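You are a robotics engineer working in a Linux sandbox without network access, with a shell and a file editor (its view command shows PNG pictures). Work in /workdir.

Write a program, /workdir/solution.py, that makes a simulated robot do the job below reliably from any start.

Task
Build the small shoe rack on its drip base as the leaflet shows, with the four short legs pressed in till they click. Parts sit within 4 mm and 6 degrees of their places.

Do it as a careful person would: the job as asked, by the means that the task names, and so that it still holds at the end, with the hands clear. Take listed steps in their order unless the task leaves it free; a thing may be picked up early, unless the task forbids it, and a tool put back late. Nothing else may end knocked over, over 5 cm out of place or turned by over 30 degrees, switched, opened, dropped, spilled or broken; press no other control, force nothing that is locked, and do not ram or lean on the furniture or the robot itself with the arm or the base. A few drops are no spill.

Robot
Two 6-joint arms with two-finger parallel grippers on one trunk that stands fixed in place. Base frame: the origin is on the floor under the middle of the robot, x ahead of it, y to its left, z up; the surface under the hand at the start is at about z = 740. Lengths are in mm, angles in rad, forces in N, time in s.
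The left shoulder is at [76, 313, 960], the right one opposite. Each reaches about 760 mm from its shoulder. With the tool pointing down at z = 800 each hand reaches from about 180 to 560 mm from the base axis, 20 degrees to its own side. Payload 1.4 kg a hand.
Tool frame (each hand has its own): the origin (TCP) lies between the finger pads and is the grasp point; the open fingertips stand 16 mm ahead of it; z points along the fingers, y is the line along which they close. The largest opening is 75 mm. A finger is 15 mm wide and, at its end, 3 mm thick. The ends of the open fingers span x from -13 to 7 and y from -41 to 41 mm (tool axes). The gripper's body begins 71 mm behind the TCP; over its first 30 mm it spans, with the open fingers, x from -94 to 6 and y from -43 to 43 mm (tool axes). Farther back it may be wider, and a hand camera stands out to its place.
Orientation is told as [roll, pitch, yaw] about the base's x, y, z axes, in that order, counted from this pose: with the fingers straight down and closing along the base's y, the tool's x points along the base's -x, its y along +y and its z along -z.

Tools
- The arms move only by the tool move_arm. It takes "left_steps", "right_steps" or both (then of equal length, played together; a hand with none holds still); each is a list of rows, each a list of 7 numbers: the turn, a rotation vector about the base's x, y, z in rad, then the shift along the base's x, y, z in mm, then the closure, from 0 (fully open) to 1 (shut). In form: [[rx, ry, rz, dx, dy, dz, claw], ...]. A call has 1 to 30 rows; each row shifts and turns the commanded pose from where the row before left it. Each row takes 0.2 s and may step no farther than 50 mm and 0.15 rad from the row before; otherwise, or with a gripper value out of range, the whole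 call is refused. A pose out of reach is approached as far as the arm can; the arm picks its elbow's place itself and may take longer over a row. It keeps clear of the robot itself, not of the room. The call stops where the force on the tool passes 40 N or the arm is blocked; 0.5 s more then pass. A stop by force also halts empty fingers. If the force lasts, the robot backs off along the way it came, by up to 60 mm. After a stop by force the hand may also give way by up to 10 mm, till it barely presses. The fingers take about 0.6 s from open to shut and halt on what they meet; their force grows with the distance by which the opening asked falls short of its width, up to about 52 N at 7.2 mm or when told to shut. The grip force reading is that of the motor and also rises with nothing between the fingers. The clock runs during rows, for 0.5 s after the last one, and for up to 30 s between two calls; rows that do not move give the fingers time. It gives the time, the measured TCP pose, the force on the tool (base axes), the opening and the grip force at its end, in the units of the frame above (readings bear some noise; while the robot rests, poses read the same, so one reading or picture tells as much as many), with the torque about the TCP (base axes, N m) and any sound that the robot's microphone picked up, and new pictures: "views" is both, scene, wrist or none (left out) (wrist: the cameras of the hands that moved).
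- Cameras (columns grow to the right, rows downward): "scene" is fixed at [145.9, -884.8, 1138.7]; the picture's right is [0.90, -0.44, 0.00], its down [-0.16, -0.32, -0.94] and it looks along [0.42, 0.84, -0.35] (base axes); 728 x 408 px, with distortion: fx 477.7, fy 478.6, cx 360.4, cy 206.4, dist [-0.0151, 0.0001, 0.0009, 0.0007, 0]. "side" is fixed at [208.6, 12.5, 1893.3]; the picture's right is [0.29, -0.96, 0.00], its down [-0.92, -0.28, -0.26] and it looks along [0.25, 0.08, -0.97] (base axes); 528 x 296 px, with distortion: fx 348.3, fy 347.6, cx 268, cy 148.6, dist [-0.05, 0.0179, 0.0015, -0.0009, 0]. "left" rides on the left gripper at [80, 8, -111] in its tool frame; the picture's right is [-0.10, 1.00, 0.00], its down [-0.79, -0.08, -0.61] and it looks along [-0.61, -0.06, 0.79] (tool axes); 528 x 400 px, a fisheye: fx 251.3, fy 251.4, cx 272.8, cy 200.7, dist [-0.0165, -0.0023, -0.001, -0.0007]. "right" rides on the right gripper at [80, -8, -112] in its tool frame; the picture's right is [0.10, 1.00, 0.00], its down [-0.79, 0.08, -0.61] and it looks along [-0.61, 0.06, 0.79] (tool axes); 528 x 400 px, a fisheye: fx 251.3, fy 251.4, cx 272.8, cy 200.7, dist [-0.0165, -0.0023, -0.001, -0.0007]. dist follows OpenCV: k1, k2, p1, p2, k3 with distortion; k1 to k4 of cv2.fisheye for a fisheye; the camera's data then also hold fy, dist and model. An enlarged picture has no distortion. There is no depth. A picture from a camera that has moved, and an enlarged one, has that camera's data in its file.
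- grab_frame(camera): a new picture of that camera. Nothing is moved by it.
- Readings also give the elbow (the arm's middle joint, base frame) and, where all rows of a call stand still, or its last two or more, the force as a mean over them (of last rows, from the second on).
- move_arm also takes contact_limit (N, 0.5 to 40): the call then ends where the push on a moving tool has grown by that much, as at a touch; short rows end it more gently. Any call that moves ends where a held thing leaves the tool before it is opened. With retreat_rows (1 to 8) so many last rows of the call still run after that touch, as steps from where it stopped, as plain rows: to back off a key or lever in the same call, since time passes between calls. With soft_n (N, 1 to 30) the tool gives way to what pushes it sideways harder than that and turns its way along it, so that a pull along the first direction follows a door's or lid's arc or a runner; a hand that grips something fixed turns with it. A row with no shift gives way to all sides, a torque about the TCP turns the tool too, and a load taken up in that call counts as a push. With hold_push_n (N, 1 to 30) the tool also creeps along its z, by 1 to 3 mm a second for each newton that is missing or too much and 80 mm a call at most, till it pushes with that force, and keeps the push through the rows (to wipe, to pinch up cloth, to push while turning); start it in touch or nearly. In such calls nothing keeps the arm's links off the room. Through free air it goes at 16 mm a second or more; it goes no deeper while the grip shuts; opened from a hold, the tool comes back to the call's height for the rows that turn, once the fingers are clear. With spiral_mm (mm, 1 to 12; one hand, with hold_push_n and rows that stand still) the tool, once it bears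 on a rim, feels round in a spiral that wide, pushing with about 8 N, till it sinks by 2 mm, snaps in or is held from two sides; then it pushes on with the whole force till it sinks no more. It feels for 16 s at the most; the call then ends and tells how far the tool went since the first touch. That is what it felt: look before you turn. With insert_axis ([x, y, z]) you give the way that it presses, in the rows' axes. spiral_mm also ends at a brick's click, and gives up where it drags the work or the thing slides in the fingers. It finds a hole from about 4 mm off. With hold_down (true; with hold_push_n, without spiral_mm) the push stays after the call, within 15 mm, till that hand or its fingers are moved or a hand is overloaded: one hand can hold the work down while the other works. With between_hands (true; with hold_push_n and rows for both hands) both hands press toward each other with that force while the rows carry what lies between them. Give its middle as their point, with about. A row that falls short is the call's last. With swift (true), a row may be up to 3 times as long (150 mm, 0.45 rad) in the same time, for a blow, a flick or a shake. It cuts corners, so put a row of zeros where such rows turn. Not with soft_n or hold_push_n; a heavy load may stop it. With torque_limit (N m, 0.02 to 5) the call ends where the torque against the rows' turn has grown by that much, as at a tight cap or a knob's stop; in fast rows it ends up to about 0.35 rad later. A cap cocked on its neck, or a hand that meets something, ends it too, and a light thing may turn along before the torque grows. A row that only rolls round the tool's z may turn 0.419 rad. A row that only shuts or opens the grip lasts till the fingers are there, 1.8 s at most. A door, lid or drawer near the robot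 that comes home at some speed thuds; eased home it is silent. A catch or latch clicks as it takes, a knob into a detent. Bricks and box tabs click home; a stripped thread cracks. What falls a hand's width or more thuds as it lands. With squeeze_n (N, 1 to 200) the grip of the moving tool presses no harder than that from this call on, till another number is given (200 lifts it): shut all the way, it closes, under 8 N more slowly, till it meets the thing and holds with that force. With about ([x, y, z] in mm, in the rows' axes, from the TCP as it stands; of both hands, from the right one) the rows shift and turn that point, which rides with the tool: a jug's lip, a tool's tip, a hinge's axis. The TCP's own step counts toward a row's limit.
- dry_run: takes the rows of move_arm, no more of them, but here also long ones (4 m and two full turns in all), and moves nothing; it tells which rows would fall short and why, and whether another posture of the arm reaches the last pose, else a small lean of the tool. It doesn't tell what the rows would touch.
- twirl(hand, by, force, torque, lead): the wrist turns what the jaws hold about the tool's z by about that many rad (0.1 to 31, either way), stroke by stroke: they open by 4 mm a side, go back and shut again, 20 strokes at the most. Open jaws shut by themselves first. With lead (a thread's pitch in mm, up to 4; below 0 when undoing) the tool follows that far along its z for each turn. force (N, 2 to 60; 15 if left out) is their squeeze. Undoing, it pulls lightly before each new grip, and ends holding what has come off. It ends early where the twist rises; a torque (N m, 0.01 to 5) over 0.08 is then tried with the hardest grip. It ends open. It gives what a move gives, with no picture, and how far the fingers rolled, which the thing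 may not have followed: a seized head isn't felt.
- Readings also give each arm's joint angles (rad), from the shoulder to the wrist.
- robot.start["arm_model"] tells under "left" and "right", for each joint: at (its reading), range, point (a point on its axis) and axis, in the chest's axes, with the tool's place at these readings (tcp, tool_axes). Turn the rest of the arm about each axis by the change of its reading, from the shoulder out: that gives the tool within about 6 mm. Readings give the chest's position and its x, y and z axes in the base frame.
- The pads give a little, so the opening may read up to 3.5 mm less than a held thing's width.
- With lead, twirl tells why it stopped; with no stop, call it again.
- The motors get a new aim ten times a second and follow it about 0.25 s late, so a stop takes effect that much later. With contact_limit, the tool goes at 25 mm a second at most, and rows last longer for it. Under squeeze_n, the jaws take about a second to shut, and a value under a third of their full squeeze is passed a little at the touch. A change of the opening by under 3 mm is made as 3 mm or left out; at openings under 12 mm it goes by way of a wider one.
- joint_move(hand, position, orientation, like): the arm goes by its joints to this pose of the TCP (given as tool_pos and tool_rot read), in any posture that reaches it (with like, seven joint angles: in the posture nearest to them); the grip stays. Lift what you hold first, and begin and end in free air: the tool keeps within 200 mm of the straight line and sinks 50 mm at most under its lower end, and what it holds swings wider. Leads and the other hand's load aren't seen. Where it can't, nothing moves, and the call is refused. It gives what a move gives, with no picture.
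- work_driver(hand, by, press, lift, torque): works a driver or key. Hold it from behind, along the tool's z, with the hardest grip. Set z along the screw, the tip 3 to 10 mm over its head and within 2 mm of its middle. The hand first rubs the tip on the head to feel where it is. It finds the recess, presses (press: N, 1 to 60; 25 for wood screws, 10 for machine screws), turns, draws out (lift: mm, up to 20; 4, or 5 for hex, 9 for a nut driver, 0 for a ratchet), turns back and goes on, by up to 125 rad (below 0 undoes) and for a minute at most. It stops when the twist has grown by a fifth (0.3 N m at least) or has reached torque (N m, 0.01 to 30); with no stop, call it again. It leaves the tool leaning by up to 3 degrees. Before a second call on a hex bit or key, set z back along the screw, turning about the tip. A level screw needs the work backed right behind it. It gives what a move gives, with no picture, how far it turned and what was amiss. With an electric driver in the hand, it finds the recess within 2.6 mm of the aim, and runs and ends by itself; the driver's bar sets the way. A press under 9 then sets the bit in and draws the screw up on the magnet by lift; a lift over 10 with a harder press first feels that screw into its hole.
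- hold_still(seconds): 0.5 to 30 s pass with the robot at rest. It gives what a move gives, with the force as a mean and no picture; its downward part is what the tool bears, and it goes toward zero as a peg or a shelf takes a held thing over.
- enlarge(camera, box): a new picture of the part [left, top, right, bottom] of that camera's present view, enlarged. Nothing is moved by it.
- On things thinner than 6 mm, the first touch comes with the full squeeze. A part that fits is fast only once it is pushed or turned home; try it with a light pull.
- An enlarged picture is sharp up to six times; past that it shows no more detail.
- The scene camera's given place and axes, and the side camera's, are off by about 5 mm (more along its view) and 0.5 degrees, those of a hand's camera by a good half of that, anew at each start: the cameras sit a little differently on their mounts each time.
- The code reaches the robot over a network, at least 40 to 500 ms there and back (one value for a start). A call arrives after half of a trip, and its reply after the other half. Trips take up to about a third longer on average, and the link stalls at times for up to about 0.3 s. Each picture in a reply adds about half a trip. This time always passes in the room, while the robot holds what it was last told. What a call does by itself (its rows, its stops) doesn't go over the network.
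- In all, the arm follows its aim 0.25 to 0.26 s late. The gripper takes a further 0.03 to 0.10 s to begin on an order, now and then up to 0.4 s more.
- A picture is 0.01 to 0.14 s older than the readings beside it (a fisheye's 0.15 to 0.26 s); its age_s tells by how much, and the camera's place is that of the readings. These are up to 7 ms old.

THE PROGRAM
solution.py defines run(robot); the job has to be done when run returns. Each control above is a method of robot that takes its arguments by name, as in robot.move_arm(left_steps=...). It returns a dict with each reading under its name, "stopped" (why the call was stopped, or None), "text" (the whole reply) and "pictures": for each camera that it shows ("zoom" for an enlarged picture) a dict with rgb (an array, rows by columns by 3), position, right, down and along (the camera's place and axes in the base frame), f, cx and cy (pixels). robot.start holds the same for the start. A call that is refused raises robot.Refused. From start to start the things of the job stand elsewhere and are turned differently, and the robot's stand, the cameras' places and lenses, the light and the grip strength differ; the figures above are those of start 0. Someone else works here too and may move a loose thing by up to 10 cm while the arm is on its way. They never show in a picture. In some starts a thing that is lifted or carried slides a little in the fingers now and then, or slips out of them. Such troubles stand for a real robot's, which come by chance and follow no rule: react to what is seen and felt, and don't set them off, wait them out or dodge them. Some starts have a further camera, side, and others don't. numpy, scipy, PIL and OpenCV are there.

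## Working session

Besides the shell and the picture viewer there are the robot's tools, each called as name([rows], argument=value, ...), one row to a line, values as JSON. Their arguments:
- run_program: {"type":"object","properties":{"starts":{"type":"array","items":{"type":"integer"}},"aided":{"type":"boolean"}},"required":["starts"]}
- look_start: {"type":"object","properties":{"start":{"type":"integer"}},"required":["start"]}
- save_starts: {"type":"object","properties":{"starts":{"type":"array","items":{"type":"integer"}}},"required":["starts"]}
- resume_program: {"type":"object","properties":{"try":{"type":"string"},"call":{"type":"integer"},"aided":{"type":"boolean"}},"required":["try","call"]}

Start 0 reads:
time: 0.0
left_tool_pos: [309.7, 540.5, 957.1]
left_tool_rot: [0.017, 0.0, 0.007]
left_ft_force: [-0.2, -0.8, 0.6]
left_wrist_torque: [-0.01, -0.01, -0.01]
left_grip_width: 74.9
left_gripper_force: 0.0
left_joint angles: [-0.681, 0.41, 0.0, 1.421, 1.302, 1.585, -0.674]
left_elbow: [156.9, 378.9, 1201.8]
right_tool_pos: [317.1, -95.2, 955.3]
right_tool_rot: [-0.012, 0.011, 0.007]
right_ft_force: [-0.5, 0.4, 0.5]
right_wrist_torque: [0.0, -0.01, 0.01]
right_grip_width: 74.9
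right_gripper_force: 0.1
right_joint angles: [0.6, 0.374, 0.0, 1.48, 1.304, 1.574, 0.592]
right_elbow: [156.1, -233.9, 1205.9]
chest position: [-0.0, 0.0, 960.1]
chest axes: [[1.0, -0.0002, 0.0], [0.0002, 1.0, 0.0], [0.0, 0.0, 1.0]]
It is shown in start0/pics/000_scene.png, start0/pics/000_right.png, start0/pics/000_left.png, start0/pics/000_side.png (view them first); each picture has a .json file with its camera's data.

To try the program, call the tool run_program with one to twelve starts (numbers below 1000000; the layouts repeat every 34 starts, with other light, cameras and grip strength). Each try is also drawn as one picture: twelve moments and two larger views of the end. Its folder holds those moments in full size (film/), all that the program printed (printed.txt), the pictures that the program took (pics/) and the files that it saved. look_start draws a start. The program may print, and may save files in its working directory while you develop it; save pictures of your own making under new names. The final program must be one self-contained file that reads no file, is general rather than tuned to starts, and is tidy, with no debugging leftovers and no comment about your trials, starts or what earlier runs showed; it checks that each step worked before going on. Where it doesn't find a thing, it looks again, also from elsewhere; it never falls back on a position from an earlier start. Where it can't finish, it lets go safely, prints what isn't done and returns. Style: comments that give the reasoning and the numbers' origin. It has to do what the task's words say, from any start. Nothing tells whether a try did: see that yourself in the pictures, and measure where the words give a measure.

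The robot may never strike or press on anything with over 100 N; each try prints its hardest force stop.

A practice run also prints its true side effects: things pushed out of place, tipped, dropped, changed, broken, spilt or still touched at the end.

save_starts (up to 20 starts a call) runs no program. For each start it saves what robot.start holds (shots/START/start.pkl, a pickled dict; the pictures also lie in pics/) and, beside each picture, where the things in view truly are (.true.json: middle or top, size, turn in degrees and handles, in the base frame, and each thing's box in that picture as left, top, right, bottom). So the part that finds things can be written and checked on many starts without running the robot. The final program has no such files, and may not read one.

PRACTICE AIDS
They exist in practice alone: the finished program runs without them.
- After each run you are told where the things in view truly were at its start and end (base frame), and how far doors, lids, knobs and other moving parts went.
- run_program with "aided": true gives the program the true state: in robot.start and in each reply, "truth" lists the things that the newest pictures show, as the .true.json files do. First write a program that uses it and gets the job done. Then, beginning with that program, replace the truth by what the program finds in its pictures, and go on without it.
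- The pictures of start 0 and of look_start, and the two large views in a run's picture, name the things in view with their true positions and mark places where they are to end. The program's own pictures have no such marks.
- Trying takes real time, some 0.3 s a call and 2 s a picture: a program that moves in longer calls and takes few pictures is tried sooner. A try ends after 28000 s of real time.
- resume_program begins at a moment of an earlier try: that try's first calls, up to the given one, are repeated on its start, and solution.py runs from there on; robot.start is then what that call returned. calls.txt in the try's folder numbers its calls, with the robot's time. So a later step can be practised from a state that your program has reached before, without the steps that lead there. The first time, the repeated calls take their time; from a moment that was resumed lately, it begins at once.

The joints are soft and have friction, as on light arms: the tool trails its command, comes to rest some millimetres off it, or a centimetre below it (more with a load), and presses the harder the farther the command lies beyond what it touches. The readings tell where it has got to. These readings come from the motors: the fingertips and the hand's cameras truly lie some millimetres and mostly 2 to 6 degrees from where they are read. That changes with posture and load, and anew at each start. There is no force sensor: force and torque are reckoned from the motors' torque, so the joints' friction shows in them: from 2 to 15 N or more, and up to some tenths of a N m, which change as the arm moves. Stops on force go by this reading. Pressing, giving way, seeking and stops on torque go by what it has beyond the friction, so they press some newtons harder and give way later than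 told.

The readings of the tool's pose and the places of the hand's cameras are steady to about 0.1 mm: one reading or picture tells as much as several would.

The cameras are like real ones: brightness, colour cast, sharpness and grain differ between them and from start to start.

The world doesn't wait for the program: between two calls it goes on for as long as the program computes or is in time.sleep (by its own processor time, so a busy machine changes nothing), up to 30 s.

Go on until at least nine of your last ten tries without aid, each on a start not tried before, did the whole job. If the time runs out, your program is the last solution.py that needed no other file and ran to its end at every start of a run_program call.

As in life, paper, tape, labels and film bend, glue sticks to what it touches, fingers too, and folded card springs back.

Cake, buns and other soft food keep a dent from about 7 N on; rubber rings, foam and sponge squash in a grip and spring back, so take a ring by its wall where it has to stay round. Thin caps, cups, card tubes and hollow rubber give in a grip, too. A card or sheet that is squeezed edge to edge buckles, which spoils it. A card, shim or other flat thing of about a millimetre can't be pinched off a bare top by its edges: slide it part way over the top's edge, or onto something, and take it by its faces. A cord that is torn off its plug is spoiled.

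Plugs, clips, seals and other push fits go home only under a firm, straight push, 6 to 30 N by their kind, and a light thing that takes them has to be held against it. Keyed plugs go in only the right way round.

```bash
cd /workdir; ls -laR . | head -60; for f in start0/pics/*.json; do echo $f; cat $f; echo; done; nproc; free -g; python3 -c "import cv2, scipy, numpy, sys; print(cv2.__version__, scipy.__version__, numpy.__version__, sys.version)"; pip list 2>/dev/null
```

```text
.:
total 16
drwxr-xr-x  4 agent agent 4096 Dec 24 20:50 .
drwxr-xr-x 22 root  root  4096 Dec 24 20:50 ..
drwxr-xr-x  2 agent agent 4096 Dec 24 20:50 pics
drwxr-xr-x  3 agent agent 4096 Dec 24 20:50 start0

./pics:
total 8
drwxr-xr-x 2 agent agent 4096 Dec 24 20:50 .
drwxr-xr-x 4 agent agent 4096 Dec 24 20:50 ..

./start0:
total 12
drwxr-xr-x 3 agent agent 4096 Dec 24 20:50 .
drwxr-xr-x 4 agent agent 4096 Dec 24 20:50 ..
drwxr-xr-x 2 agent agent 4096 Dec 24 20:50 pics

./start0/pics:
total 1288
drwxr-xr-x 2 agent agent   4096 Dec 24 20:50 .
drwxr-xr-x 3 agent agent   4096 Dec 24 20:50 ..
-rw-r--r-- 1 agent agent    272 Jan  1  1970 000_left.json
-rw-r--r-- 1 agent agent 324518 Jan  1  1970 000_left.png
-rw-r--r-- 1 agent agent    274 Jan  1  1970 000_right.json
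-rw-r--r-- 1 agent agent 277568 Jan  1  1970 000_right.png
-rw-r--r-- 1 agent agent    273 Jan  1  1970 000_scene.json
-rw-r--r-- 1 agent agent 426562 Jan  1  1970 000_scene.png
-rw-r--r-- 1 agent agent    271 Jan  1  1970 000_side.json
-rw-r--r-- 1 agent agent 255294 Jan  1  1970 000_side.png
start0/pics/000_left.json
{"position": [229.3, 545.7, 1068.9], "right": [0.09, 0.9958, 0.0164], "down": [0.7869, -0.0811, 0.6117], "along": [0.6104, -0.0421, -0.791], "f": 251.3, "cx": 272.8, "cy": 200.7, "fy": 251.4, "dist": [-0.0165, -0.0023, -0.001, -0.0007], "model": "fisheye", "age_s": 0.202}
start0/pics/000_right.json
{"position": [238.8, -102.4, 1068.0], "right": [-0.1052, 0.9944, -0.012], "down": [0.7913, 0.091, 0.6045], "along": [0.6022, 0.0541, -0.7965], "f": 251.3, "cx": 272.8, "cy": 200.7, "fy": 251.4, "dist": [-0.0165, -0.0023, -0.001, -0.0007], "model": "fisheye", "age_s": 0.185}
start0/pics/000_scene.json
{"position": [145.9, -884.8, 1138.7], "right": [0.896, -0.444, 0.0], "down": [-0.1569, -0.3166, -0.9355], "along": [0.4154, 0.8382, -0.3533], "f": 477.7, "cx": 360.4, "cy": 206.4, "fy": 478.6, "dist": [-0.0151, 0.0001, 0.0009, 0.0007, 0], "model": "radial", "age_s": 0.029}
start0/pics/000_side.json
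{"position": [208.6, 12.5, 1893.3], "right": [0.2942, -0.9557, 0.0], "down": [-0.9232, -0.2842, -0.2586], "along": [0.2472, 0.0761, -0.966], "f": 348.3, "cx": 268.0, "cy": 148.6, "fy": 347.6, "dist": [-0.05, 0.0179, 0.0015, -0.0009, 0], "model": "radial", "age_s": 0.031}
2
               total        used        free      shared  buff/cache   available
Mem:               3           0           3           0           0           3
Swap:              0           0           0
4.12.0 1.16.1 2.3.5 3.13.15 (main, Aug  5 2026, 12:25:43) [GCC 15.3.0]
```

View /workdir/start0/pics/000_scene.png

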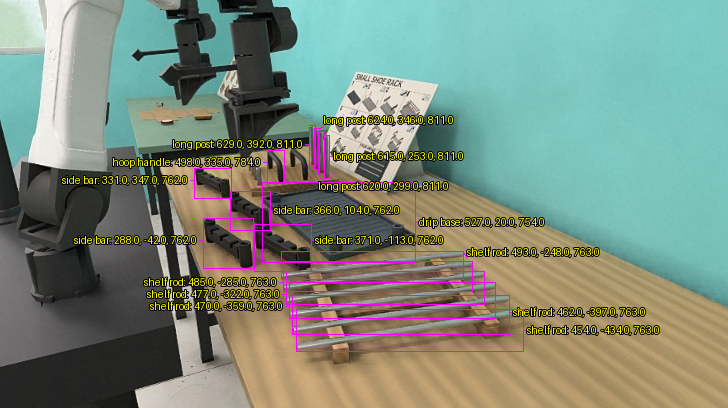

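View /workdir/start0/pics/000_right.png

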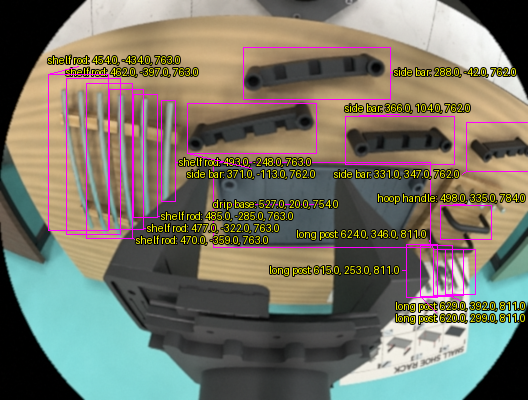

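View /workdir/start0/pics/000_left.png

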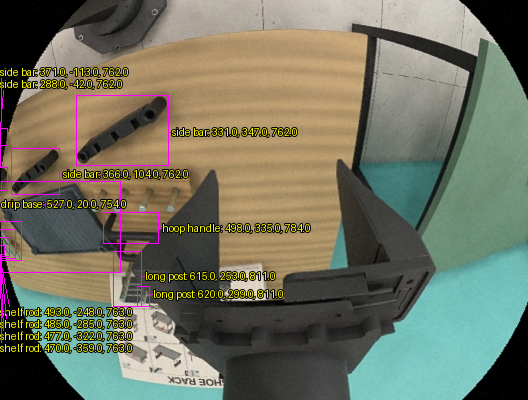

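View /workdir/start0/pics/000_side.png

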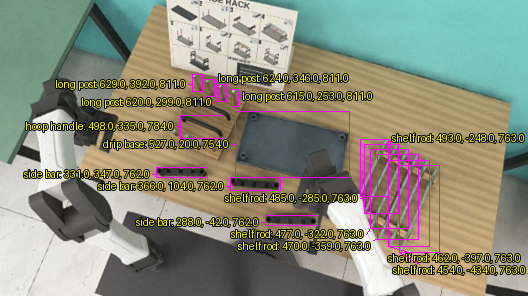

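save_starts(starts=[0,1,2,3,4,5,6,7,8,9,10,11,12,13,14,15,16])

```text
shots/0: start.pkl, pics/000_scene.true.json, pics/000_right.true.json, pics/000_left.true.json, pics/000_side.true.json
shots/1: start.pkl, pics/000_scene.true.json, pics/000_right.true.json, pics/000_left.true.json, pics/000_side.true.json
shots/2: start.pkl, pics/000_scene.true.json, pics/000_right.true.json, pics/000_left.true.json, pics/000_side.true.json
shots/3: start.pkl, pics/000_scene.true.json, pics/000_right.true.json, pics/000_left.true.json, pics/000_side.true.json
shots/4: start.pkl, pics/000_scene.true.json, pics/000_right.true.json, pics/000_left.true.json, pics/000_side.true.json
shots/5: start.pkl, pics/000_scene.true.json, pics/000_right.true.json, pics/000_left.true.json, pics/000_side.true.json
shots/6: start.pkl, pics/000_scene.true.json, pics/000_right.true.json, pics/000_left.true.json, pics/000_side.true.json
shots/7: start.pkl, pics/000_scene.true.json, pics/000_right.true.json, pics/000_left.true.json, pics/000_side.true.json
shots/8: start.pkl, pics/000_scene.true.json, pics/000_right.true.json, pics/000_left.true.json, pics/000_side.true.json
shots/9: start.pkl, pics/000_scene.true.json, pics/000_right.true.json, pics/000_left.true.json, pics/000_side.true.json
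shots/10: start.pkl, pics/000_scene.true.json, pics/000_right.true.json, pics/000_left.true.json, pics/000_side.true.json
shots/11: start.pkl, pics/000_scene.true.json, pics/000_right.true.json, pics/000_left.true.json, pics/000_side.true.json
shots/12: start.pkl, pics/000_scene.true.json, pics/000_right.true.json, pics/000_left.true.json, pics/000_side.true.json
shots/13: start.pkl, pics/000_scene.true.json, pics/000_right.true.json, pics/000_left.true.json, pics/000_side.true.json
shots/14: start.pkl, pics/000_scene.true.json, pics/000_right.true.json, pics/000_left.true.json, pics/000_side.true.json
shots/15: start.pkl, pics/000_scene.true.json, pics/000_right.true.json, pics/000_left.true.json, pics/000_side.true.json
shots/16: start.pkl, pics/000_scene.true.json, pics/000_right.true.json, pics/000_left.true.json, pics/000_side.true.json
```

save_starts(starts=[17,18,19,20,21,22,23,24,25,26,27,28,29,30,31,32,33])

```text
shots/17: start.pkl, pics/000_scene.true.json, pics/000_right.true.json, pics/000_left.true.json, pics/000_side.true.json
shots/18: start.pkl, pics/000_scene.true.json, pics/000_right.true.json, pics/000_left.true.json, pics/000_side.true.json
shots/19: start.pkl, pics/000_scene.true.json, pics/000_right.true.json, pics/000_left.true.json, pics/000_side.true.json
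shots/20: start.pkl, pics/000_scene.true.json, pics/000_right.true.json, pics/000_left.true.json, pics/000_side.true.json
shots/21: start.pkl, pics/000_scene.true.json, pics/000_right.true.json, pics/000_left.true.json, pics/000_side.true.json
shots/22: start.pkl, pics/000_scene.true.json, pics/000_right.true.json, pics/000_left.true.json, pics/000_side.true.json
shots/23: start.pkl, pics/000_scene.true.json, pics/000_right.true.json, pics/000_left.true.json, pics/000_side.true.json
shots/24: start.pkl, pics/000_scene.true.json, pics/000_right.true.json, pics/000_left.true.json, pics/000_side.true.json
shots/25: start.pkl, pics/000_scene.true.json, pics/000_right.true.json, pics/000_left.true.json, pics/000_side.true.json
shots/26: start.pkl, pics/000_scene.true.json, pics/000_right.true.json, pics/000_left.true.json, pics/000_side.true.json
shots/27: start.pkl, pics/000_scene.true.json, pics/000_right.true.json, pics/000_left.true.json, pics/000_side.true.json
shots/28: start.pkl, pics/000_scene.true.json, pics/000_right.true.json, pics/000_left.true.json, pics/000_side.true.json
shots/29: start.pkl, pics/000_scene.true.json, pics/000_right.true.json, pics/000_left.true.json, pics/000_side.true.json
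shots/30: start.pkl, pics/000_scene.true.json, pics/000_right.true.json, pics/000_left.true.json, pics/000_side.true.json
shots/31: start.pkl, pics/000_scene.true.json, pics/000_right.true.json, pics/000_left.true.json, pics/000_side.true.json
shots/32: start.pkl, pics/000_scene.true.json, pics/000_right.true.json, pics/000_left.true.json, pics/000_side.true.json
shots/33: start.pkl, pics/000_scene.true.json, pics/000_right.true.json, pics/000_left.true.json, pics/000_side.true.json
```

```bash
cd /workdir; cat shots/0/pics/000_side.true.json; echo; python3 -c "
import pickle
d=pickle.load(open('shots/0/start.pkl','rb'))
for k,v in d.items():
    if k=='pictures':
        for c,p in v.items(): print(c,{a:(b.shape if a=='rgb' else b) for a,b in p.items()})
    else: print(k,repr(v))
"
```

```text
{"time_s": 0.0, "things": [{"name": "drip base", "centre": [527.0, 20.0, 754.0], "size": [360.0, 190.0, 28.0], "yaw": -86.0, "tilt": 0, "foot_top_z": [740.0, 768.0], "box": [235, 111, 349, 177]}, {"name": "long post", "centre": [629.0, 392.0, 811.0], "size": [12.0, 12.0, 130.0], "yaw": -96.0, "tilt": 0, "foot_top_z": [746.0, 876.0], "box": [192, 74, 202, 91]}, {"name": "long post", "centre": [624.0, 346.0, 811.0], "size": [12.0, 12.0, 130.0], "yaw": -96.0, "tilt": 0, "foot_top_z": [746.0, 876.0], "box": [205, 79, 214, 96]}, {"name": "long post", "centre": [620.0, 299.0, 811.0], "size": [12.0, 12.0, 130.0], "yaw": -96.0, "tilt": 0, "foot_top_z": [746.0, 876.0], "box": [218, 84, 226, 101]}, {"name": "long post", "centre": [615.0, 253.0, 811.0], "size": [12.0, 12.0, 130.0], "yaw": -96.0, "tilt": 0, "foot_top_z": [746.0, 876.0], "box": [231, 89, 238, 106]}, {"name": "side bar", "centre": [331.0, 347.0, 762.0], "size": [23.0, 163.0, 44.0], "yaw": 16.0, "tilt": 0, "foot_top_z": [740.0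, 784.0], "box": [156, 167, 207, 177]}, {"name": "side bar", "centre": [288.0, -42.0, 762.0], "size": [23.0, 163.0, 44.0], "yaw": -165.0, "tilt": 0, "foot_top_z": [740.0, 784.0], "box": [265, 215, 317, 225]}, {"name": "shelf rod", "centre": [493.0, -248.0, 763.0], "size": [317.0, 10.0, 10.0], "yaw": -12.0, "tilt": 9, "foot_top_z": [757.0, 769.0], "box": [360, 139, 388, 196]}, {"name": "shelf rod", "centre": [485.0, -285.0, 763.0], "size": [317.0, 10.0, 10.0], "yaw": -12.0, "tilt": 9, "foot_top_z": [757.0, 769.0], "box": [364, 144, 398, 213]}, {"name": "shelf rod", "centre": [477.0, -322.0, 763.0], "size": [317.0, 10.0, 10.0], "yaw": -12.0, "tilt": 9, "foot_top_z": [757.0, 769.0], "box": [370, 149, 408, 228]}, {"name": "side bar", "centre": [366.0, 104.0, 762.0], "size": [23.0, 163.0, 44.0], "yaw": -168.0, "tilt": 0, "foot_top_z": [740.0, 784.0], "box": [230, 177, 280, 190]}, {"name": "side bar", "centre": [371.0, -113.0, 762.0], "size": [23.0, 163.0, 44.0], "yaw": 16.0, "tilt": 0, "foot_top_z": [740.0, 784.0]}, {"name": "shelf rod", "centre": [470.0, -359.0, 763.0], "size": [317.0, 10.0, 10.0], "yaw": -12.0, "tilt": 9, "foot_top_z": [757.0, 769.0], "box": [377, 154, 418, 239]}, {"name": "shelf rod", "centre": [462.0, -397.0, 763.0], "size": [317.0, 10.0, 10.0], "yaw": -12.0, "tilt": 9, "foot_top_z": [757.0, 769.0], "box": [388, 160, 429, 246]}, {"name": "shelf rod", "centre": [454.0, -434.0, 763.0], "size": [317.0, 10.0, 10.0], "yaw": -12.0, "tilt": 9, "foot_top_z": [757.0, 769.0], "box": [399, 165, 439, 252]}, {"name": "hoop handle", "centre": [498.0, 335.0, 784.0], "size": [15.0, 161.0, 76.0], "yaw": -6.0, "tilt": 0, "foot_top_z": [746.0, 822.0], "box": [180, 115, 223, 138]}]}
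stopped None
text 'time: 0.0\nleft_tool_pos: [309.7, 540.5, 957.1]\nleft_tool_rot: [0.017, 0.0, 0.007]\nleft_ft_force: [-0.2, -0.8, 0.6]\nleft_wrist_torque: [-0.01, -0.01, -0.01]\nleft_grip_width: 74.9\nleft_gripper_force: 0.0\nleft_joint angles: [-0.681, 0.41, 0.0, 1.421, 1.302, 1.585, -0.674]\nleft_elbow: [156.9, 378.9, 1201.8]\nright_tool_pos: [317.1, -95.2, 955.3]\nright_tool_rot: [-0.012, 0.011, 0.007]\nright_ft_force: [-0.5, 0.4, 0.5]\nright_wrist_torque: [0.0, -0.01, 0.01]\nright_grip_width: 74.9\nright_gripper_force: 0.1\nright_joint angles: [0.6, 0.374, 0.0, 1.48, 1.304, 1.574, 0.592]\nright_elbow: [156.1, -233.9, 1205.9]\nchest position: [-0.0, 0.0, 960.1]\nchest axes: [[1.0, -0.0002, 0.0], [0.0002, 1.0, 0.0], [0.0, 0.0, 1.0]]'
time 0.0
left_tool_pos [309.7, 540.5, 957.1]
left_tool_rot [0.017, 0.0, 0.007]
left_ft_force [-0.2, -0.8, 0.6]
left_wrist_torque [-0.01, -0.01, -0.01]
left_grip_width 74.9
left_gripper_force 0.0
left_joint angles [-0.681, 0.41, 0.0, 1.421, 1.302, 1.585, -0.674]
left_elbow [156.9, 378.9, 1201.8]
right_tool_pos [317.1, -95.2, 955.3]
right_tool_rot [-0.012, 0.011, 0.007]
right_ft_force [-0.5, 0.4, 0.5]
right_wrist_torque [0.0, -0.01, 0.01]
right_grip_width 74.9
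right_gripper_force 0.1
right_joint angles [0.6, 0.374, 0.0, 1.48, 1.304, 1.574, 0.592]
right_elbow [156.1, -233.9, 1205.9]
chest position [-0.0, 0.0, 960.1]
chest axes [[1.0, -0.0002, 0.0], [0.0002, 1.0, 0.0], [0.0, 0.0, 1.0]]
scene {'position': array([ 145.9, -884.8, 1138.7]), 'right': array([ 0.896, -0.444,  0.   ]), 'down': array([-0.1569, -0.3166, -0.9355]), 'along': array([ 0.4154,  0.8382, -0.3533]), 'f': 477.7, 'cx': 360.4, 'cy': 206.4, 'fy': 478.6, 'dist': array([-0.0151,  0.0001,  0.0009,  0.0007,  0.    ]), 'model': 'radial', 'age_s': 0.029, 'rgb': (408, 728, 3)}
right {'position': array([ 238.8, -102.4, 1068. ]), 'right': array([-0.1052,  0.9944, -0.012 ]), 'down': array([0.7913, 0.091 , 0.6045]), 'along': array([ 0.6022,  0.0541, -0.7965]), 'f': 251.3, 'cx': 272.8, 'cy': 200.7, 'fy': 251.4, 'dist': array([-0.0165, -0.0023, -0.001 , -0.0007]), 'model': 'fisheye', 'age_s': 0.185, 'rgb': (400, 528, 3)}
left {'position': array([ 229.3,  545.7, 1068.9]), 'right': array([0.09  , 0.9958, 0.0164]), 'down': array([ 0.7869, -0.0811,  0.6117]), 'along': array([ 0.6104, -0.0421, -0.791 ]), 'f': 251.3, 'cx': 272.8, 'cy': 200.7, 'fy': 251.4, 'dist': array([-0.0165, -0.0023, -0.001 , -0.0007]), 'model': 'fisheye', 'age_s': 0.202, 'rgb': (400, 528, 3)}
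side {'position': array([ 208.6,   12.5, 1893.3]), 'right': array([ 0.2942, -0.9557,  0.    ]), 'down': array([-0.9232, -0.2842, -0.2586]), 'along': array([ 0.2472,  0.0761, -0.966 ]), 'f': 348.3, 'cx': 268.0, 'cy': 148.6, 'fy': 347.6, 'dist': array([-0.05  ,  0.0179,  0.0015, -0.0009,  0.    ]), 'model': 'radial', 'age_s': 0.031, 'rgb': (296, 528, 3)}
arm_model {'left': {'at': [-0.6812, 0.40963, 0.0, 1.42, 1.30167, 1.58476, -0.67352], 'range': [[-2.58309, 3.01942], [-1.53589, 2.05949], [0.0, 0.0], [0.03491, 3.05433], [-1.53589, 1.53589], [0.03491, 3.10669], [-2.05949, 2.05949]], 'point': [[60.0, 300.0, -40.9], [75.6, 312.6, 0.0], [75.6, 312.6, 0.0], [157.2, 378.8, 242.2], [353.1, 537.6, 237.4], [384.4, 563.0, 163.8], [353.7, 538.7, 128.1]], 'axis': [[0.0, 0.0, -1.0], [-0.6298, 0.7768, 0.0], [0.0, 0.0, 0.0], [-0.6298, 0.7768, 0.0], [-0.6298, 0.7768, 0.0], [0.7767, 0.6297, 0.0102], [0.0009, -0.0173, 0.9999]], 'slides': [False, False, False, False, False, False, False], 'tcp': [309.6, 540.6, -2.8], 'tool_axes': [[-1.0, -0.0078, 0.0008], [-0.0078, 0.9998, 0.0173], [-0.0009, 0.0173, -0.9999]]}, 'right': {'at': [0.59952, 0.37263, 0.0, 1.48004, 1.30411, 1.57516, 0.59167], 'range': [[-2.58309, 3.01942], [-1.53589, 2.05949], [0.0, 0.0], [0.03491, 3.05433], [-1.53589, 1.53589], [0.03491, 3.10669], [-2.05949, 2.05949]], 'point': [[60.0, -300.0, -40.9], [76.5, -288.7, 0.0], [76.5, -288.7, 0.0], [155.8, -234.5, 245.9], [363.9, -92.2, 235.4], [395.6, -70.6, 160.8], [362.6, -93.3, 126.1]], 'axis': [[0.0, 0.0, 1.0], [-0.5643, 0.8256, 0.0], [0.0, 0.0, 0.0], [-0.5643, 0.8256, 0.0], [-0.5643, 0.8256, 0.0], [-0.8255, -0.5642, 0.0152], [-0.0101, -0.0121, -0.9999]], 'slides': [False, False, False, False, False, False, False], 'tcp': [317.3, -95.2, -4.5], 'tool_axes': [[-0.9999, -0.0078, 0.0102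], [-0.008, 0.9999, -0.012], [-0.0101, -0.0121, -0.9999]]}}
```

```bash
cd /workdir; mkdir -p tmp; cat > tmp/mont.py <<'E'
import cv2, numpy as np, sys
def mont(files, cols, out, scale=1.0, labels=None):
    ims=[cv2.imread(f) if isinstance(f,str) else f for f in files]
    h=max(i.shape[0] for i in ims); w=max(i.shape[1] for i in ims)
    rows=(len(ims)+cols-1)//cols
    M=np.zeros((rows*h,cols*w,3),np.uint8)
    for k,i in enumerate(ims):
        i=i.copy()
        if labels: cv2.putText(i,str(labels[k]),(5,18),0,0.6,(0,255,255),2)
        M[(k//cols)*h:(k//cols)*h+i.shape[0],(k%cols)*w:(k%cols)*w+i.shape[1]]=i
    if scale!=1: M=cv2.resize(M,None,fx=scale,fy=scale,interpolation=cv2.INTER_AREA if scale<1 else cv2.INTER_CUBIC)
    cv2.imwrite(out,M)
if __name__=='__main__':
    out=sys.argv[1]; cols=int(sys.argv[2]); sc=float(sys.argv[3])
    mont(sys.argv[4:],cols,out,sc,[f.split('/')[-1][:-4] for f in sys.argv[4:]])
E
python3 -c "
import sys; sys.path.insert(0,'tmp')
from mont import mont
mont([f'shots/{i}/pics/000_side.png' for i in range(12)],3,'tmp/a.png',1,list(range(12)))
mont([f'shots/{i}/pics/000_scene.png' for i in range(9)],3,'tmp/b.png',0.9,list(range(12)))
"
```

```text
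(no output)
```

View /workdir/tmp/a.png

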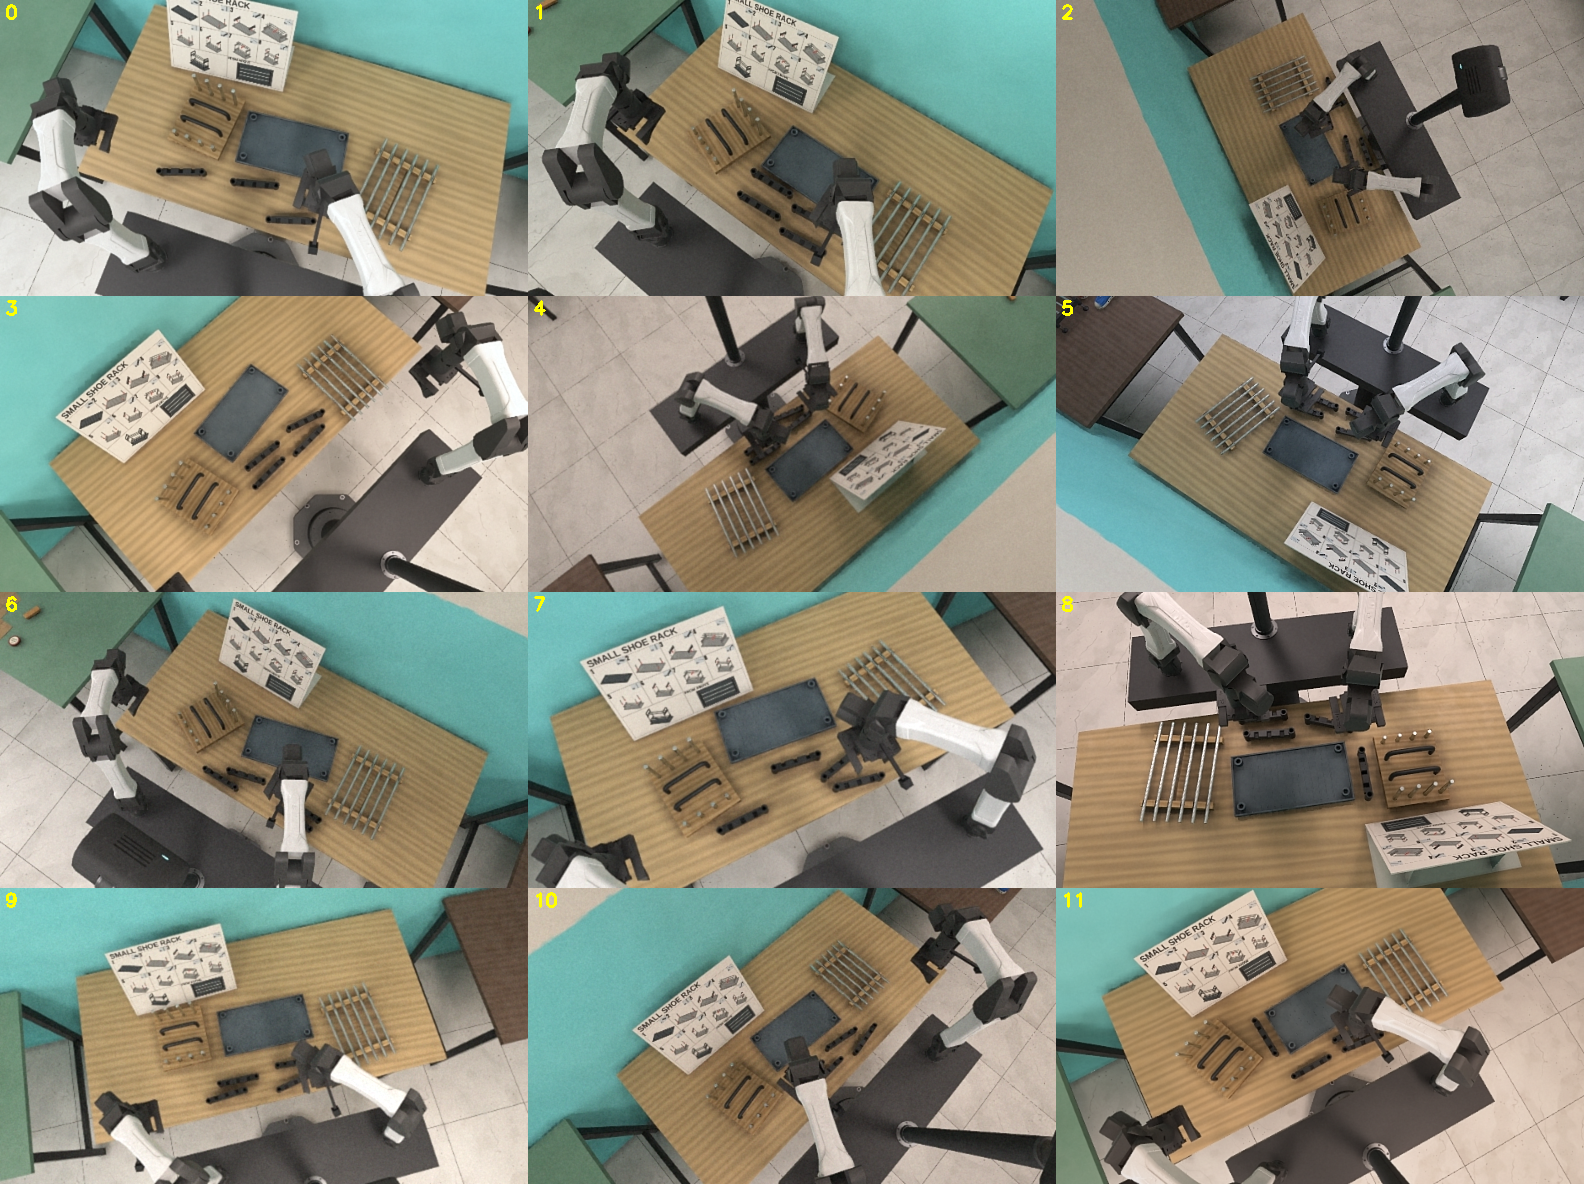

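View /workdir/tmp/b.png

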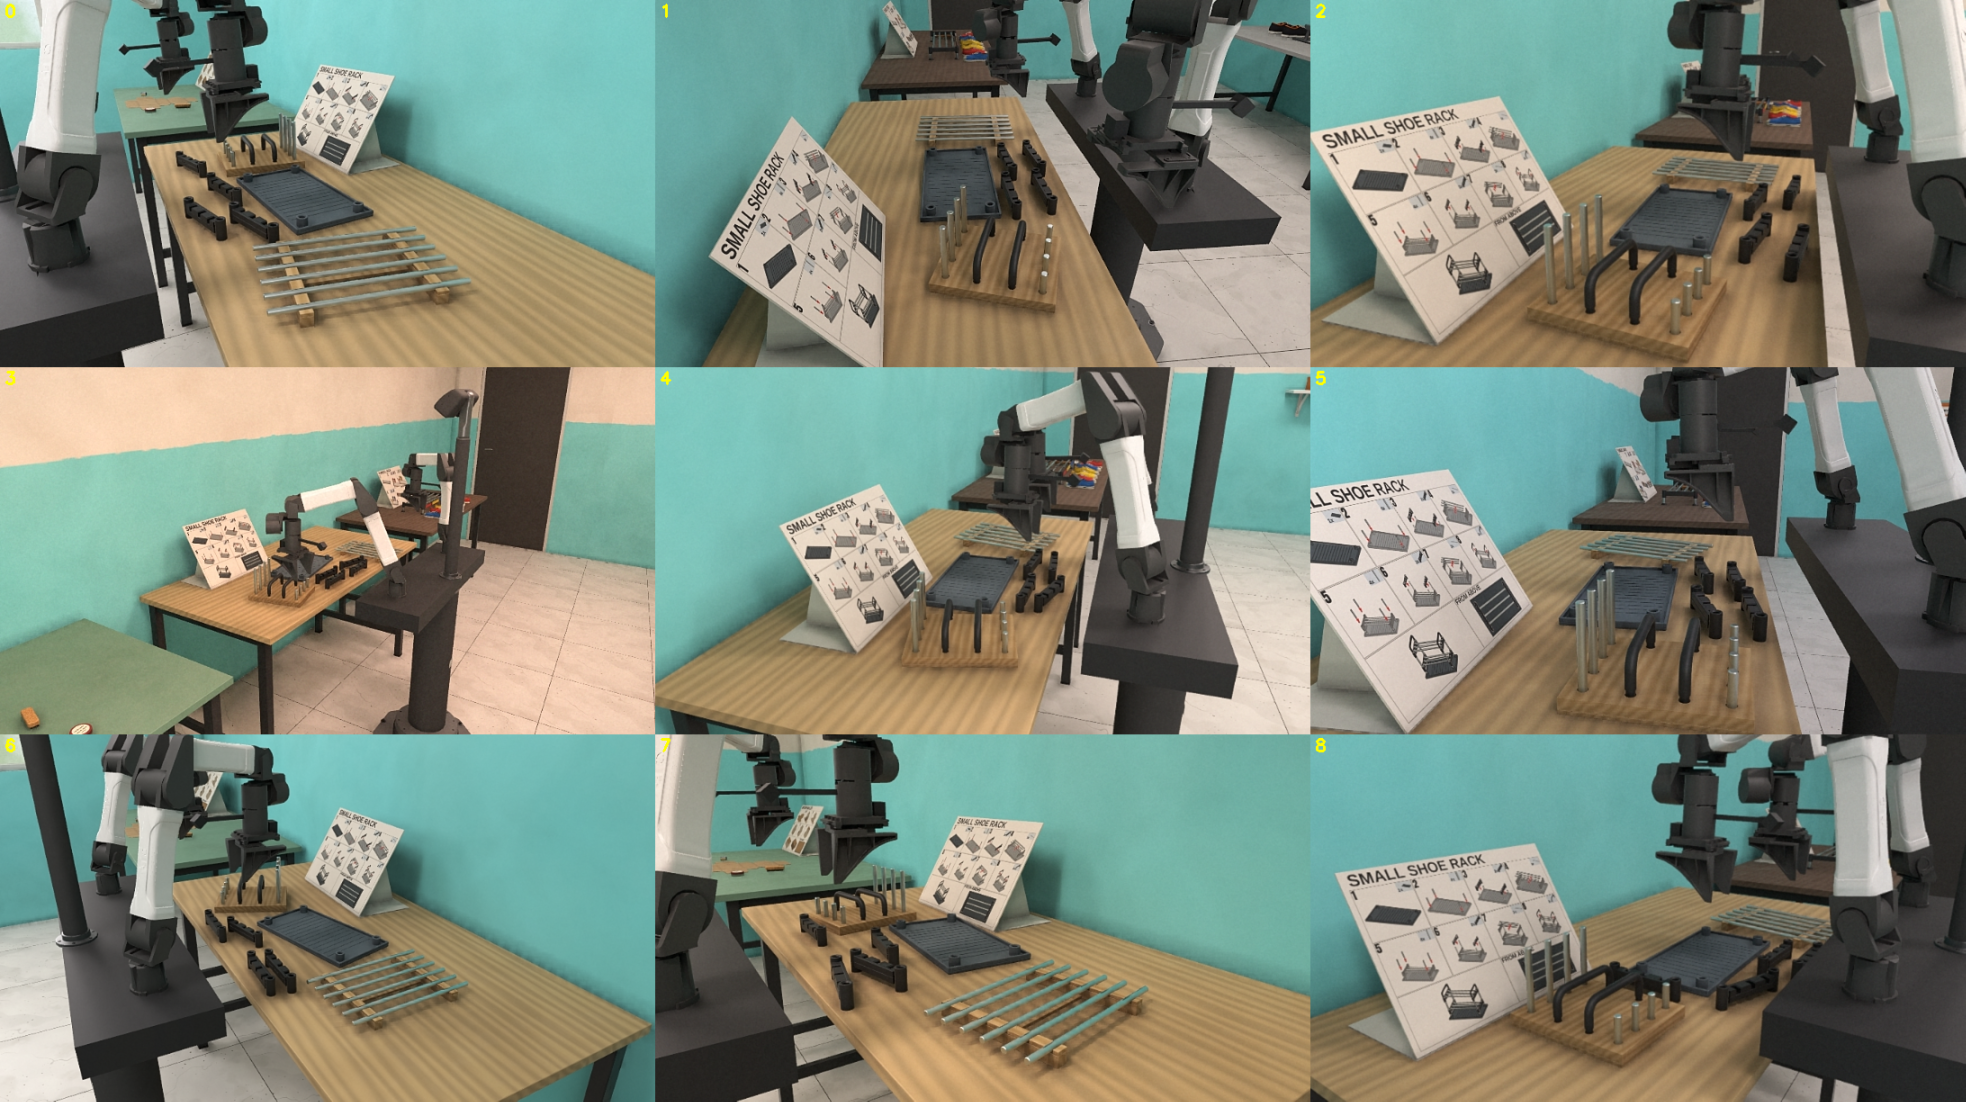

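```bash
cd /workdir; python3 -c "
import pickle,json,glob
for i in range(34):
    d=pickle.load(open(f'shots/{i}/start.pkl','rb'))
    T={}
    for f in glob.glob(f'shots/{i}/pics/*.true.json'):
        for t in json.load(open(f))['things']:
            T[(t['name'],tuple(t['centre']))]=t
    print(i,'L',d['left_tool_pos'],'R',d['right_tool_pos'],'chest',d['chest position'], {c:(p['rgb'].shape[:2],p['f']) for c,p in d['pictures'].items()})
    print('    scene',d['pictures']['scene']['position'],'side',d['pictures'].get('side',{}).get('position'))
    for n in sorted(set(k[0] for k in T)):
        print('    ',n,[(tuple(int(x) for x in t['centre']),int(t['yaw'])) for k,t in T.items() if k[0]==n], [t['size'] for k,t in T.items() if k[0]==n][0])
" > tmp/layouts.txt; head -100 tmp/layouts.txt
cat > solution.py <<'E'
import cv2, numpy as np
def run(robot):
    def z(cam, box, name):
        r=robot.enlarge(camera=cam, box=box)
        p=r['pictures']['zoom']; print(name,{k:(v.shape if k=='rgb' else v) for k,v in p.items()})
        cv2.imwrite(name+'.png', p['rgb'][:,:,::-1])
    z('side',[20,25,190,160],'leaf')
    z('side',[20,40,110,110],'leaf1')
    z('side',[90,25,180,100],'leaf2')
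    z('side',[40,80,130,150],'leaf3')
    z('side',[110,60,200,130],'leaf4')
E
```

```text
0 L [309.7, 540.5, 957.1] R [317.1, -95.2, 955.3] chest [-0.0, 0.0, 960.1] {'scene': ((408, 728), 477.7), 'right': ((400, 528), 251.3), 'left': ((400, 528), 251.3), 'side': ((296, 528), 348.3)}
    scene [ 145.9 -884.8 1138.7] side [ 208.6   12.5 1893.3]
     drip base [((527, 20, 754), -86)] [360.0, 190.0, 28.0]
     hoop handle [((498, 335, 784), -6)] [15.0, 161.0, 76.0]
     long post [((629, 392, 811), -96), ((624, 346, 811), -96), ((620, 299, 811), -96), ((615, 253, 811), -96)] [12.0, 12.0, 130.0]
     shelf rod [((493, -248, 763), -12), ((485, -285, 763), -12), ((477, -322, 763), -12), ((470, -359, 763), -12), ((462, -397, 763), -12), ((454, -434, 763), -12)] [317.0, 10.0, 10.0]
     side bar [((331, 347, 762), 16), ((288, -42, 762), -165), ((366, 104, 762), -168), ((371, -113, 762), 16)] [23.0, 163.0, 44.0]
1 L [231.2, 501.8, 988.8] R [322.2, -83.2, 955.4] chest [-0.0, 0.0, 959.9] {'scene': ((408, 728), 442.2), 'right': ((400, 528), 251.3), 'left': ((400, 528), 251.3), 'side': ((296, 528), 338.4)}
    scene [ 539.3  985.8 1290.2] side [ 166.7  -89.7 1844.7]
     drip base [((512, 48, 754), -90)] [360.0, 190.0, 28.0]
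     hoop handle [((411, 402, 784), -18)] [15.0, 161.0, 76.0]
     long post [((551, 430, 811), -108), ((537, 386, 811), -108), ((523, 341, 811), -108), ((509, 297, 811), -108)] [12.0, 12.0, 130.0]
     shelf rod [((480, -183, 763), -3), ((478, -221, 763), -3), ((476, -259, 763), -3), ((475, -297, 763), -3), ((473, -335, 763), -3), ((471, -373, 763), -3)] [317.0, 10.0, 10.0]
     side bar [((301, 145, 762), -175), ((289, -35, 762), -173), ((386, 157, 762), -177), ((369, -23, 762), 6)] [23.0, 163.0, 44.0]
2 L [314.1, 111.1, 956.0] R [349.0, -183.7, 954.8] chest [0.1, 0.0, 960.0] {'scene': ((408, 728), 541.1), 'right': ((400, 528), 251.3), 'left': ((400, 528), 251.3), 'side': ((296, 528), 291.2)}
    scene [ 240.9  847.2 1106.3] side [ 445.    19.9 2257.4]
     drip base [((465, -115, 754), -88)] [360.0, 190.0, 28.0]
     hoop handle [((410, 260, 784), -6)] [15.0, 161.0, 76.0]
     long post [((541, 318, 811), -96), ((536, 271, 811), -96), ((532, 225, 811), -96), ((528, 178, 811), -96)] [12.0, 12.0, 130.0]
     shelf rod [((447, -380, 763), -2), ((445, -418, 763), -2), ((444, -456, 763), -2), ((442, -494, 763), -2), ((440, -532, 763), -2), ((439, -570, 763), -2)] [317.0, 10.0, 10.0]
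     side bar [((222, 32, 762), -7), ((239, -324, 762), 174), ((295, -13, 762), 170), ((314, -227, 762), -8)] [23.0, 163.0, 44.0]
3 L [327.5, 522.4, 957.2] R [263.1, -461.2, 1017.2] chest [-0.3, -0.2, 960.0] {'scene': ((408, 728), 541.1), 'right': ((400, 528), 251.3), 'left': ((400, 528), 251.3), 'side': ((296, 528), 313.6)}
    scene [-572.5 1861.4 1558.5] side [ 371.1  157.7 1911.4]
     drip base [((700, -23, 754), -81)] [360.0, 190.0, 28.0]
     hoop handle [((542, 303, 784), 14)] [15.0, 161.0, 76.0]
     long post [((647, 401, 811), -76), ((658, 356, 811), -76), ((669, 311, 811), -76), ((680, 265, 811), -76)] [12.0, 12.0, 130.0]
     shelf rod [((525, -308, 763), -2), ((524, -346, 763), -2), ((523, -384, 763), -2), ((522, -422, 763), -2), ((521, -460, 763), -2), ((520, -498, 763), -2)] [317.0, 10.0, 10.0]
     side bar [((454, 72, 762), 0), ((438, -122, 762), -180), ((517, 43, 762), 175), ((500, -168, 762), 162)] [23.0, 163.0, 44.0]
4 L [309.5, 122.9, 956.8] R [311.4, -120.2, 956.7] chest [0.2, -0.2, 960.0] {'scene': ((408, 728), 541.1), 'right': ((400, 528), 251.3), 'left': ((400, 528), 251.3), 'side': ((296, 528), 335.9)}
    scene [ 127.8 1179.2 1279.4] side [ 698.8 -259.4 2204.8]
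     drip base [((501, -18, 754), -88)] [360.0, 190.0, 28.0]
     hoop handle [((393, 297, 784), 17)] [15.0, 161.0, 76.0]
     long post [((493, 399, 811), -73), ((506, 355, 811), -73), ((519, 310, 811), -73), ((533, 265, 811), -73)] [12.0, 12.0, 130.0]
     shelf rod [((517, -293, 763), -12), ((509, -330, 763), -12), ((501, -368, 763), -12), ((493, -405, 763), -12), ((485, -442, 763), -12), ((477, -479, 763), -12)] [317.0, 10.0, 10.0]
     side bar [((279, 38, 762), 165), ((300, -146, 762), -174), ((339, 49, 762), 180), ((361, -154, 762), -4)] [23.0, 163.0, 44.0]
5 L [319.2, 97.9, 956.1] R [354.3, -168.7, 955.2] chest [-0.2, 0.1, 959.9] {'scene': ((408, 728), 541.1), 'right': ((400, 528), 251.3), 'left': ((400, 528), 251.3), 'side': ((296, 528), 272.3)}
    scene [ 322.4  887.2 1063.4] side [ 687.4   98.5 1872.5]
     drip base [((517, -72, 754), -88)] [360.0, 190.0, 28.0]
     hoop handle [((362, 288, 784), -1)] [15.0, 161.0, 76.0]
     long post [((489, 355, 811), -91), ((488, 309, 811), -91), ((487, 262, 811), -91), ((486, 215, 811), -91)] [12.0, 12.0, 130.0]
     shelf rod [((562, -341, 763), -18), ((551, -377, 763), -18), ((539, -413, 763), -18), ((527, -449, 763), -18), ((516, -485, 763), -18), ((504, -521, 763), -18)] [317.0, 10.0, 10.0]
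     side bar [((269, 41, 762), 6), ((296, -151, 762), 6), ((353, 45, 762), -163), ((366, -187, 762), 11)] [23.0, 163.0, 44.0]
6 L [325.2, 524.1, 957.1] R [306.4, -130.5, 1004.0] chest [0.0, 0.0, 960.1] {'scene': ((408, 728), 541.1), 'right': ((400, 528), 251.3), 'left': ((400, 528), 251.3), 'side': ((296, 528), 378.7)}
    scene [  -33.2 -1153.8  1335.1] side [  87.7 -209.4 2198.3]
     drip base [((573, -33, 754), 104)] [360.0, 190.0, 28.0]
     hoop handle [((470, 330, 784), -25)] [15.0, 161.0, 76.0]
     long post [((612, 340, 811), -115), ((593, 298, 811), -115), ((573, 256, 811), -115), ((553, 214, 811), -115)] [12.0, 12.0, 130.0]
     shelf rod [((562, -280, 763), 2), ((563, -318, 763), 2), ((564, -356, 763), 2), ((565, -394, 763), 2), ((566, -432, 763), 2), ((567, -469, 763), 2)] [317.0, 10.0, 10.0]
     side bar [((375, 53, 762), 13), ((327, -188, 762), 177), ((315, 134, 762), -1), ((371, -200, 762), -1)] [23.0, 163.0, 44.0]
7 L [312.2, 539.3, 957.8] R [314.8, -108.2, 956.4] chest [0.0, 0.1, 960.1] {'scene': ((408, 728), 541.1), 'right': ((400, 528), 251.3), 'left': ((400, 528), 251.3), 'side': ((296, 528), 374.1)}
    scene [  75.3 -890.9 1077. ] side [ 167.4  183.6 1872.5]
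     drip base [((626, 29, 754), 84)] [360.0, 190.0, 28.0]
     hoop handle [((494, 342, 784), 9)] [15.0, 161.0, 76.0]
     long post [((607, 430, 811), -81), ((614, 384, 811), -81), ((621, 338, 811), -81), ((628, 292, 811), -81)] [12.0, 12.0, 130.0]
     shelf rod [((530, -274, 763), 12), ((538, -311, 763), 12), ((546, -348, 763), 12), ((554, -386, 763), 12), ((561, -423, 763), 12), ((569, -460, 763), 12)] [317.0, 10.0, 10.0]
     side bar [((459, 35, 762), -9), ((317, -106, 762), 168), ((371, 253, 762), -180), ((392, -88, 762), 12)] [23.0, 163.0, 44.0]
8 L [326.3, 219.8, 955.4] R [267.4, -60.0, 956.0] chest [0.3, -0.1, 959.9] {'scene': ((408, 728), 541.1), 'right': ((400, 528), 251.3), 'left': ((400, 528), 251.3), 'side': ((296, 528), 378.7)}
    scene [ -21.1 1001.7 1136.9] side [ 770.    83.1 1861.1]
     drip base [((437, 27, 754), 90)] [360.0, 190.0, 28.0]
     hoop handle [((422, 394, 784), 0)] [15.0, 161.0, 76.0]
     long post [((547, 464, 811), -90), ((547, 417, 811), -90), ((547, 370, 811), -90), ((547, 324, 811), -90)] [12.0, 12.0, 130.0]
     shelf rod [((387, -206, 763), -10), ((381, -244, 763), -10), ((374, -281, 763), -10), ((367, -319, 763), -10), ((361, -356, 763), -10), ((354, -393, 763), -10)] [317.0, 10.0, 10.0]
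     side bar [((278, 167, 762), 159), ((225, -42, 762), 178), ((459, 250, 762), -91), ((289, -25, 762), -4)] [23.0, 163.0, 44.0]
9 L [248.0, 479.2, 975.1] R [262.3, -81.0, 986.8] chest [0.0, 0.1, 960.0] {'scene': ((408, 728), 529.5), 'right': ((400, 528), 251.3), 'left': ((400, 528), 251.3), 'side': ((296, 528), 378.7)}
    scene [ 344.4  912.5 1265.6] side [ 157.2  111.7 2200.6]
     drip base [((584, 23, 754), -91)] [360.0, 190.0, 28.0]
     hoop handle [((572, 352, 784), 0)] [15.0, 161.0, 76.0]
     long post [((697, 423, 811), -90), ((697, 376, 811), -90), ((697, 329, 811), -90), ((697, 283, 811), -90)] [12.0, 12.0, 130.0]
     shelf rod [((481, -237, 763), 6), ((485, -275, 763), 6), ((489, -313, 763), 6), ((494, -350, 763), 6), ((498, -388, 763), 6), ((502, -426, 763), 6)] [317.0, 10.0, 10.0]
     side bar [((341, 227, 762), 4), ((331, -37, 762), -168), ((388, 174, 762), 178), ((401, -55, 762), -5)] [23.0, 163.0, 44.0]
10 L [300.0, 144.9, 998.9] R [263.9, -458.9, 1017.3] chest [-0.2, -0.1, 960.1] {'scene': ((408, 728), 495.6), 'right': ((400, 528), 251.3), 'left': ((400, 528), 251.3), 'side': ((296, 528), 265.6)}
    scene [ 388.5  870.6 1263.2] side [ 271.1  237.6 1834.6]
     drip base [((532, -26, 754), -96)] [360.0, 190.0, 28.0]
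     hoop handle [((438, 316, 784), 10)] [15.0, 161.0, 76.0]
     long post [((549, 406, 811), -80), ((557, 360, 811), -80), ((565, 314, 811), -80), ((573, 268, 811), -80)] [12.0, 12.0, 130.0]
     shelf rod [((544, -290, 763), 0), ((544, -328, 763), 0), ((544, -366, 763), 0), ((544, -404, 763), 0), ((543, -442, 763), 0), ((543, -480, 763), 0)] [317.0, 10.0, 10.0]
     side bar [((306, 14, 762), -1), ((290, -195, 762), -172), ((357, 78, 762), 174), ((362, -124, 762), -11)] [23.0, 163.0, 44.0]
11 L [268.9, 460.8, 987.1] R [308.0, -130.1, 955.3] chest [-0.1, -0.1, 960.2] {'scene': ((408, 728), 541.1), 'right': ((400, 528), 251.3), 'left': ((400, 528), 251.3), 'side': ((296, 528), 312.0)}
    scene [-107.1 1128.  1279.2] side [ 240.5   36.1 1887.7]
     drip base [((495, -71, 754), -85)] [360.0, 190.0, 28.0]
     hoop handle [((457, 311, 784), 23)] [15.0, 161.0, 76.0]
     long post [((545, 424, 811), -67), ((563, 381, 811), -67), ((581, 338, 811), -67), ((599, 295, 811), -67)] [12.0, 12.0, 130.0]
     shelf rod [((452, -321, 763), 4), ((455, -358, 763), 4), ((457, -396, 763), 4), ((460, -434, 763), 4), ((463, -472, 763), 4), ((466, -510, 763), 4)] [317.0, 10.0, 10.0]
     side bar [((309, 51, 762), -178), ((302, -154, 762), 174), ((483, 151, 762), 95), ((354, -138, 762), -1)] [23.0, 163.0, 44.0]
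12 L [274.0, 582.0, 957.4] R [269.6, -32.6, 954.1] chest [-0.1, 0.1, 960.0] {'scene': ((408, 728), 425.5), 'right': ((400, 528), 251.3), 'left': ((400, 528), 251.3), 'side': ((296, 528), 358.8)}
    scene [ 712.8 -825.7 1248.3] side [ 250.9  170.3 1893.1]
     drip base [((578, 80, 754), -83)] [360.0, 190.0, 28.0]
     hoop handle [((446, 451, 784), -13)] [15.0, 161.0, 76.0]
     long post [((584, 490, 811), -103), ((573, 444, 811), -103), ((563, 399, 811), -103), ((552, 354, 811), -103)] [12.0, 12.0, 130.0]
     shelf rod [((578, -183, 763), 0), ((577, -221, 763), 0), ((577, -259, 763), 0), ((577, -297, 763), 0), ((576, -335, 763), 0), ((576, -373, 763), 0)] [317.0, 10.0, 10.0]
     side bar [((337, 222, 762), -10), ((342, -8, 762), -173), ((413, 210, 762), -179), ((404, -27, 762), 7)] [23.0, 163.0, 44.0]
13 L [299.7, 145.7, 977.1] R [320.0, -95.9, 979.9] chest [0.0, -0.1, 960.1] {'scene': ((408, 728), 541.1), 'right': ((400, 528), 251.3), 'left': ((400, 528), 251.3), 'side': ((296, 528), 378.7)}
    scene [ 177.2 -971.1 1112.9] side [ 214.1   62.4 1906.9]
     drip base [((574, -21, 754), 87)] [360.0, 190.0, 28.0]
     hoop handle [((362, 374, 784), 0)] [15.0, 161.0, 76.0]
     long post [((487, 445, 811), -90), ((487, 398, 811), -90), ((487, 351, 811), -90), ((487, 305, 811), -90)] [12.0, 12.0, 130.0]
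     shelf rod [((554, -270, 763), 7), ((559, -308, 763), 7), ((563, -345, 763), 7), ((568, -383, 763), 7), ((573, -421, 763), 7), ((577, -459, 763), 7)] [317.0, 10.0, 10.0]
     side bar [((398, -7, 762), 6), ((274, -171, 762), 177), ((367, 165, 762), 144), ((342, -121, 762), 0)] [23.0, 163.0, 44.0]
14 L [267.0, 455.9, 1004.9] R [305.2, -133.7, 1006.6] chest [0.1, 0.1, 960.1] {'scene': ((408, 728), 541.1), 'right': ((400, 528), 251.3), 'left': ((400, 528), 251.3), 'side': ((296, 528), 306.4)}
    scene [  152.1 -1316.1  1180.4] side [ 180.7 -358.4 2196.4]
```

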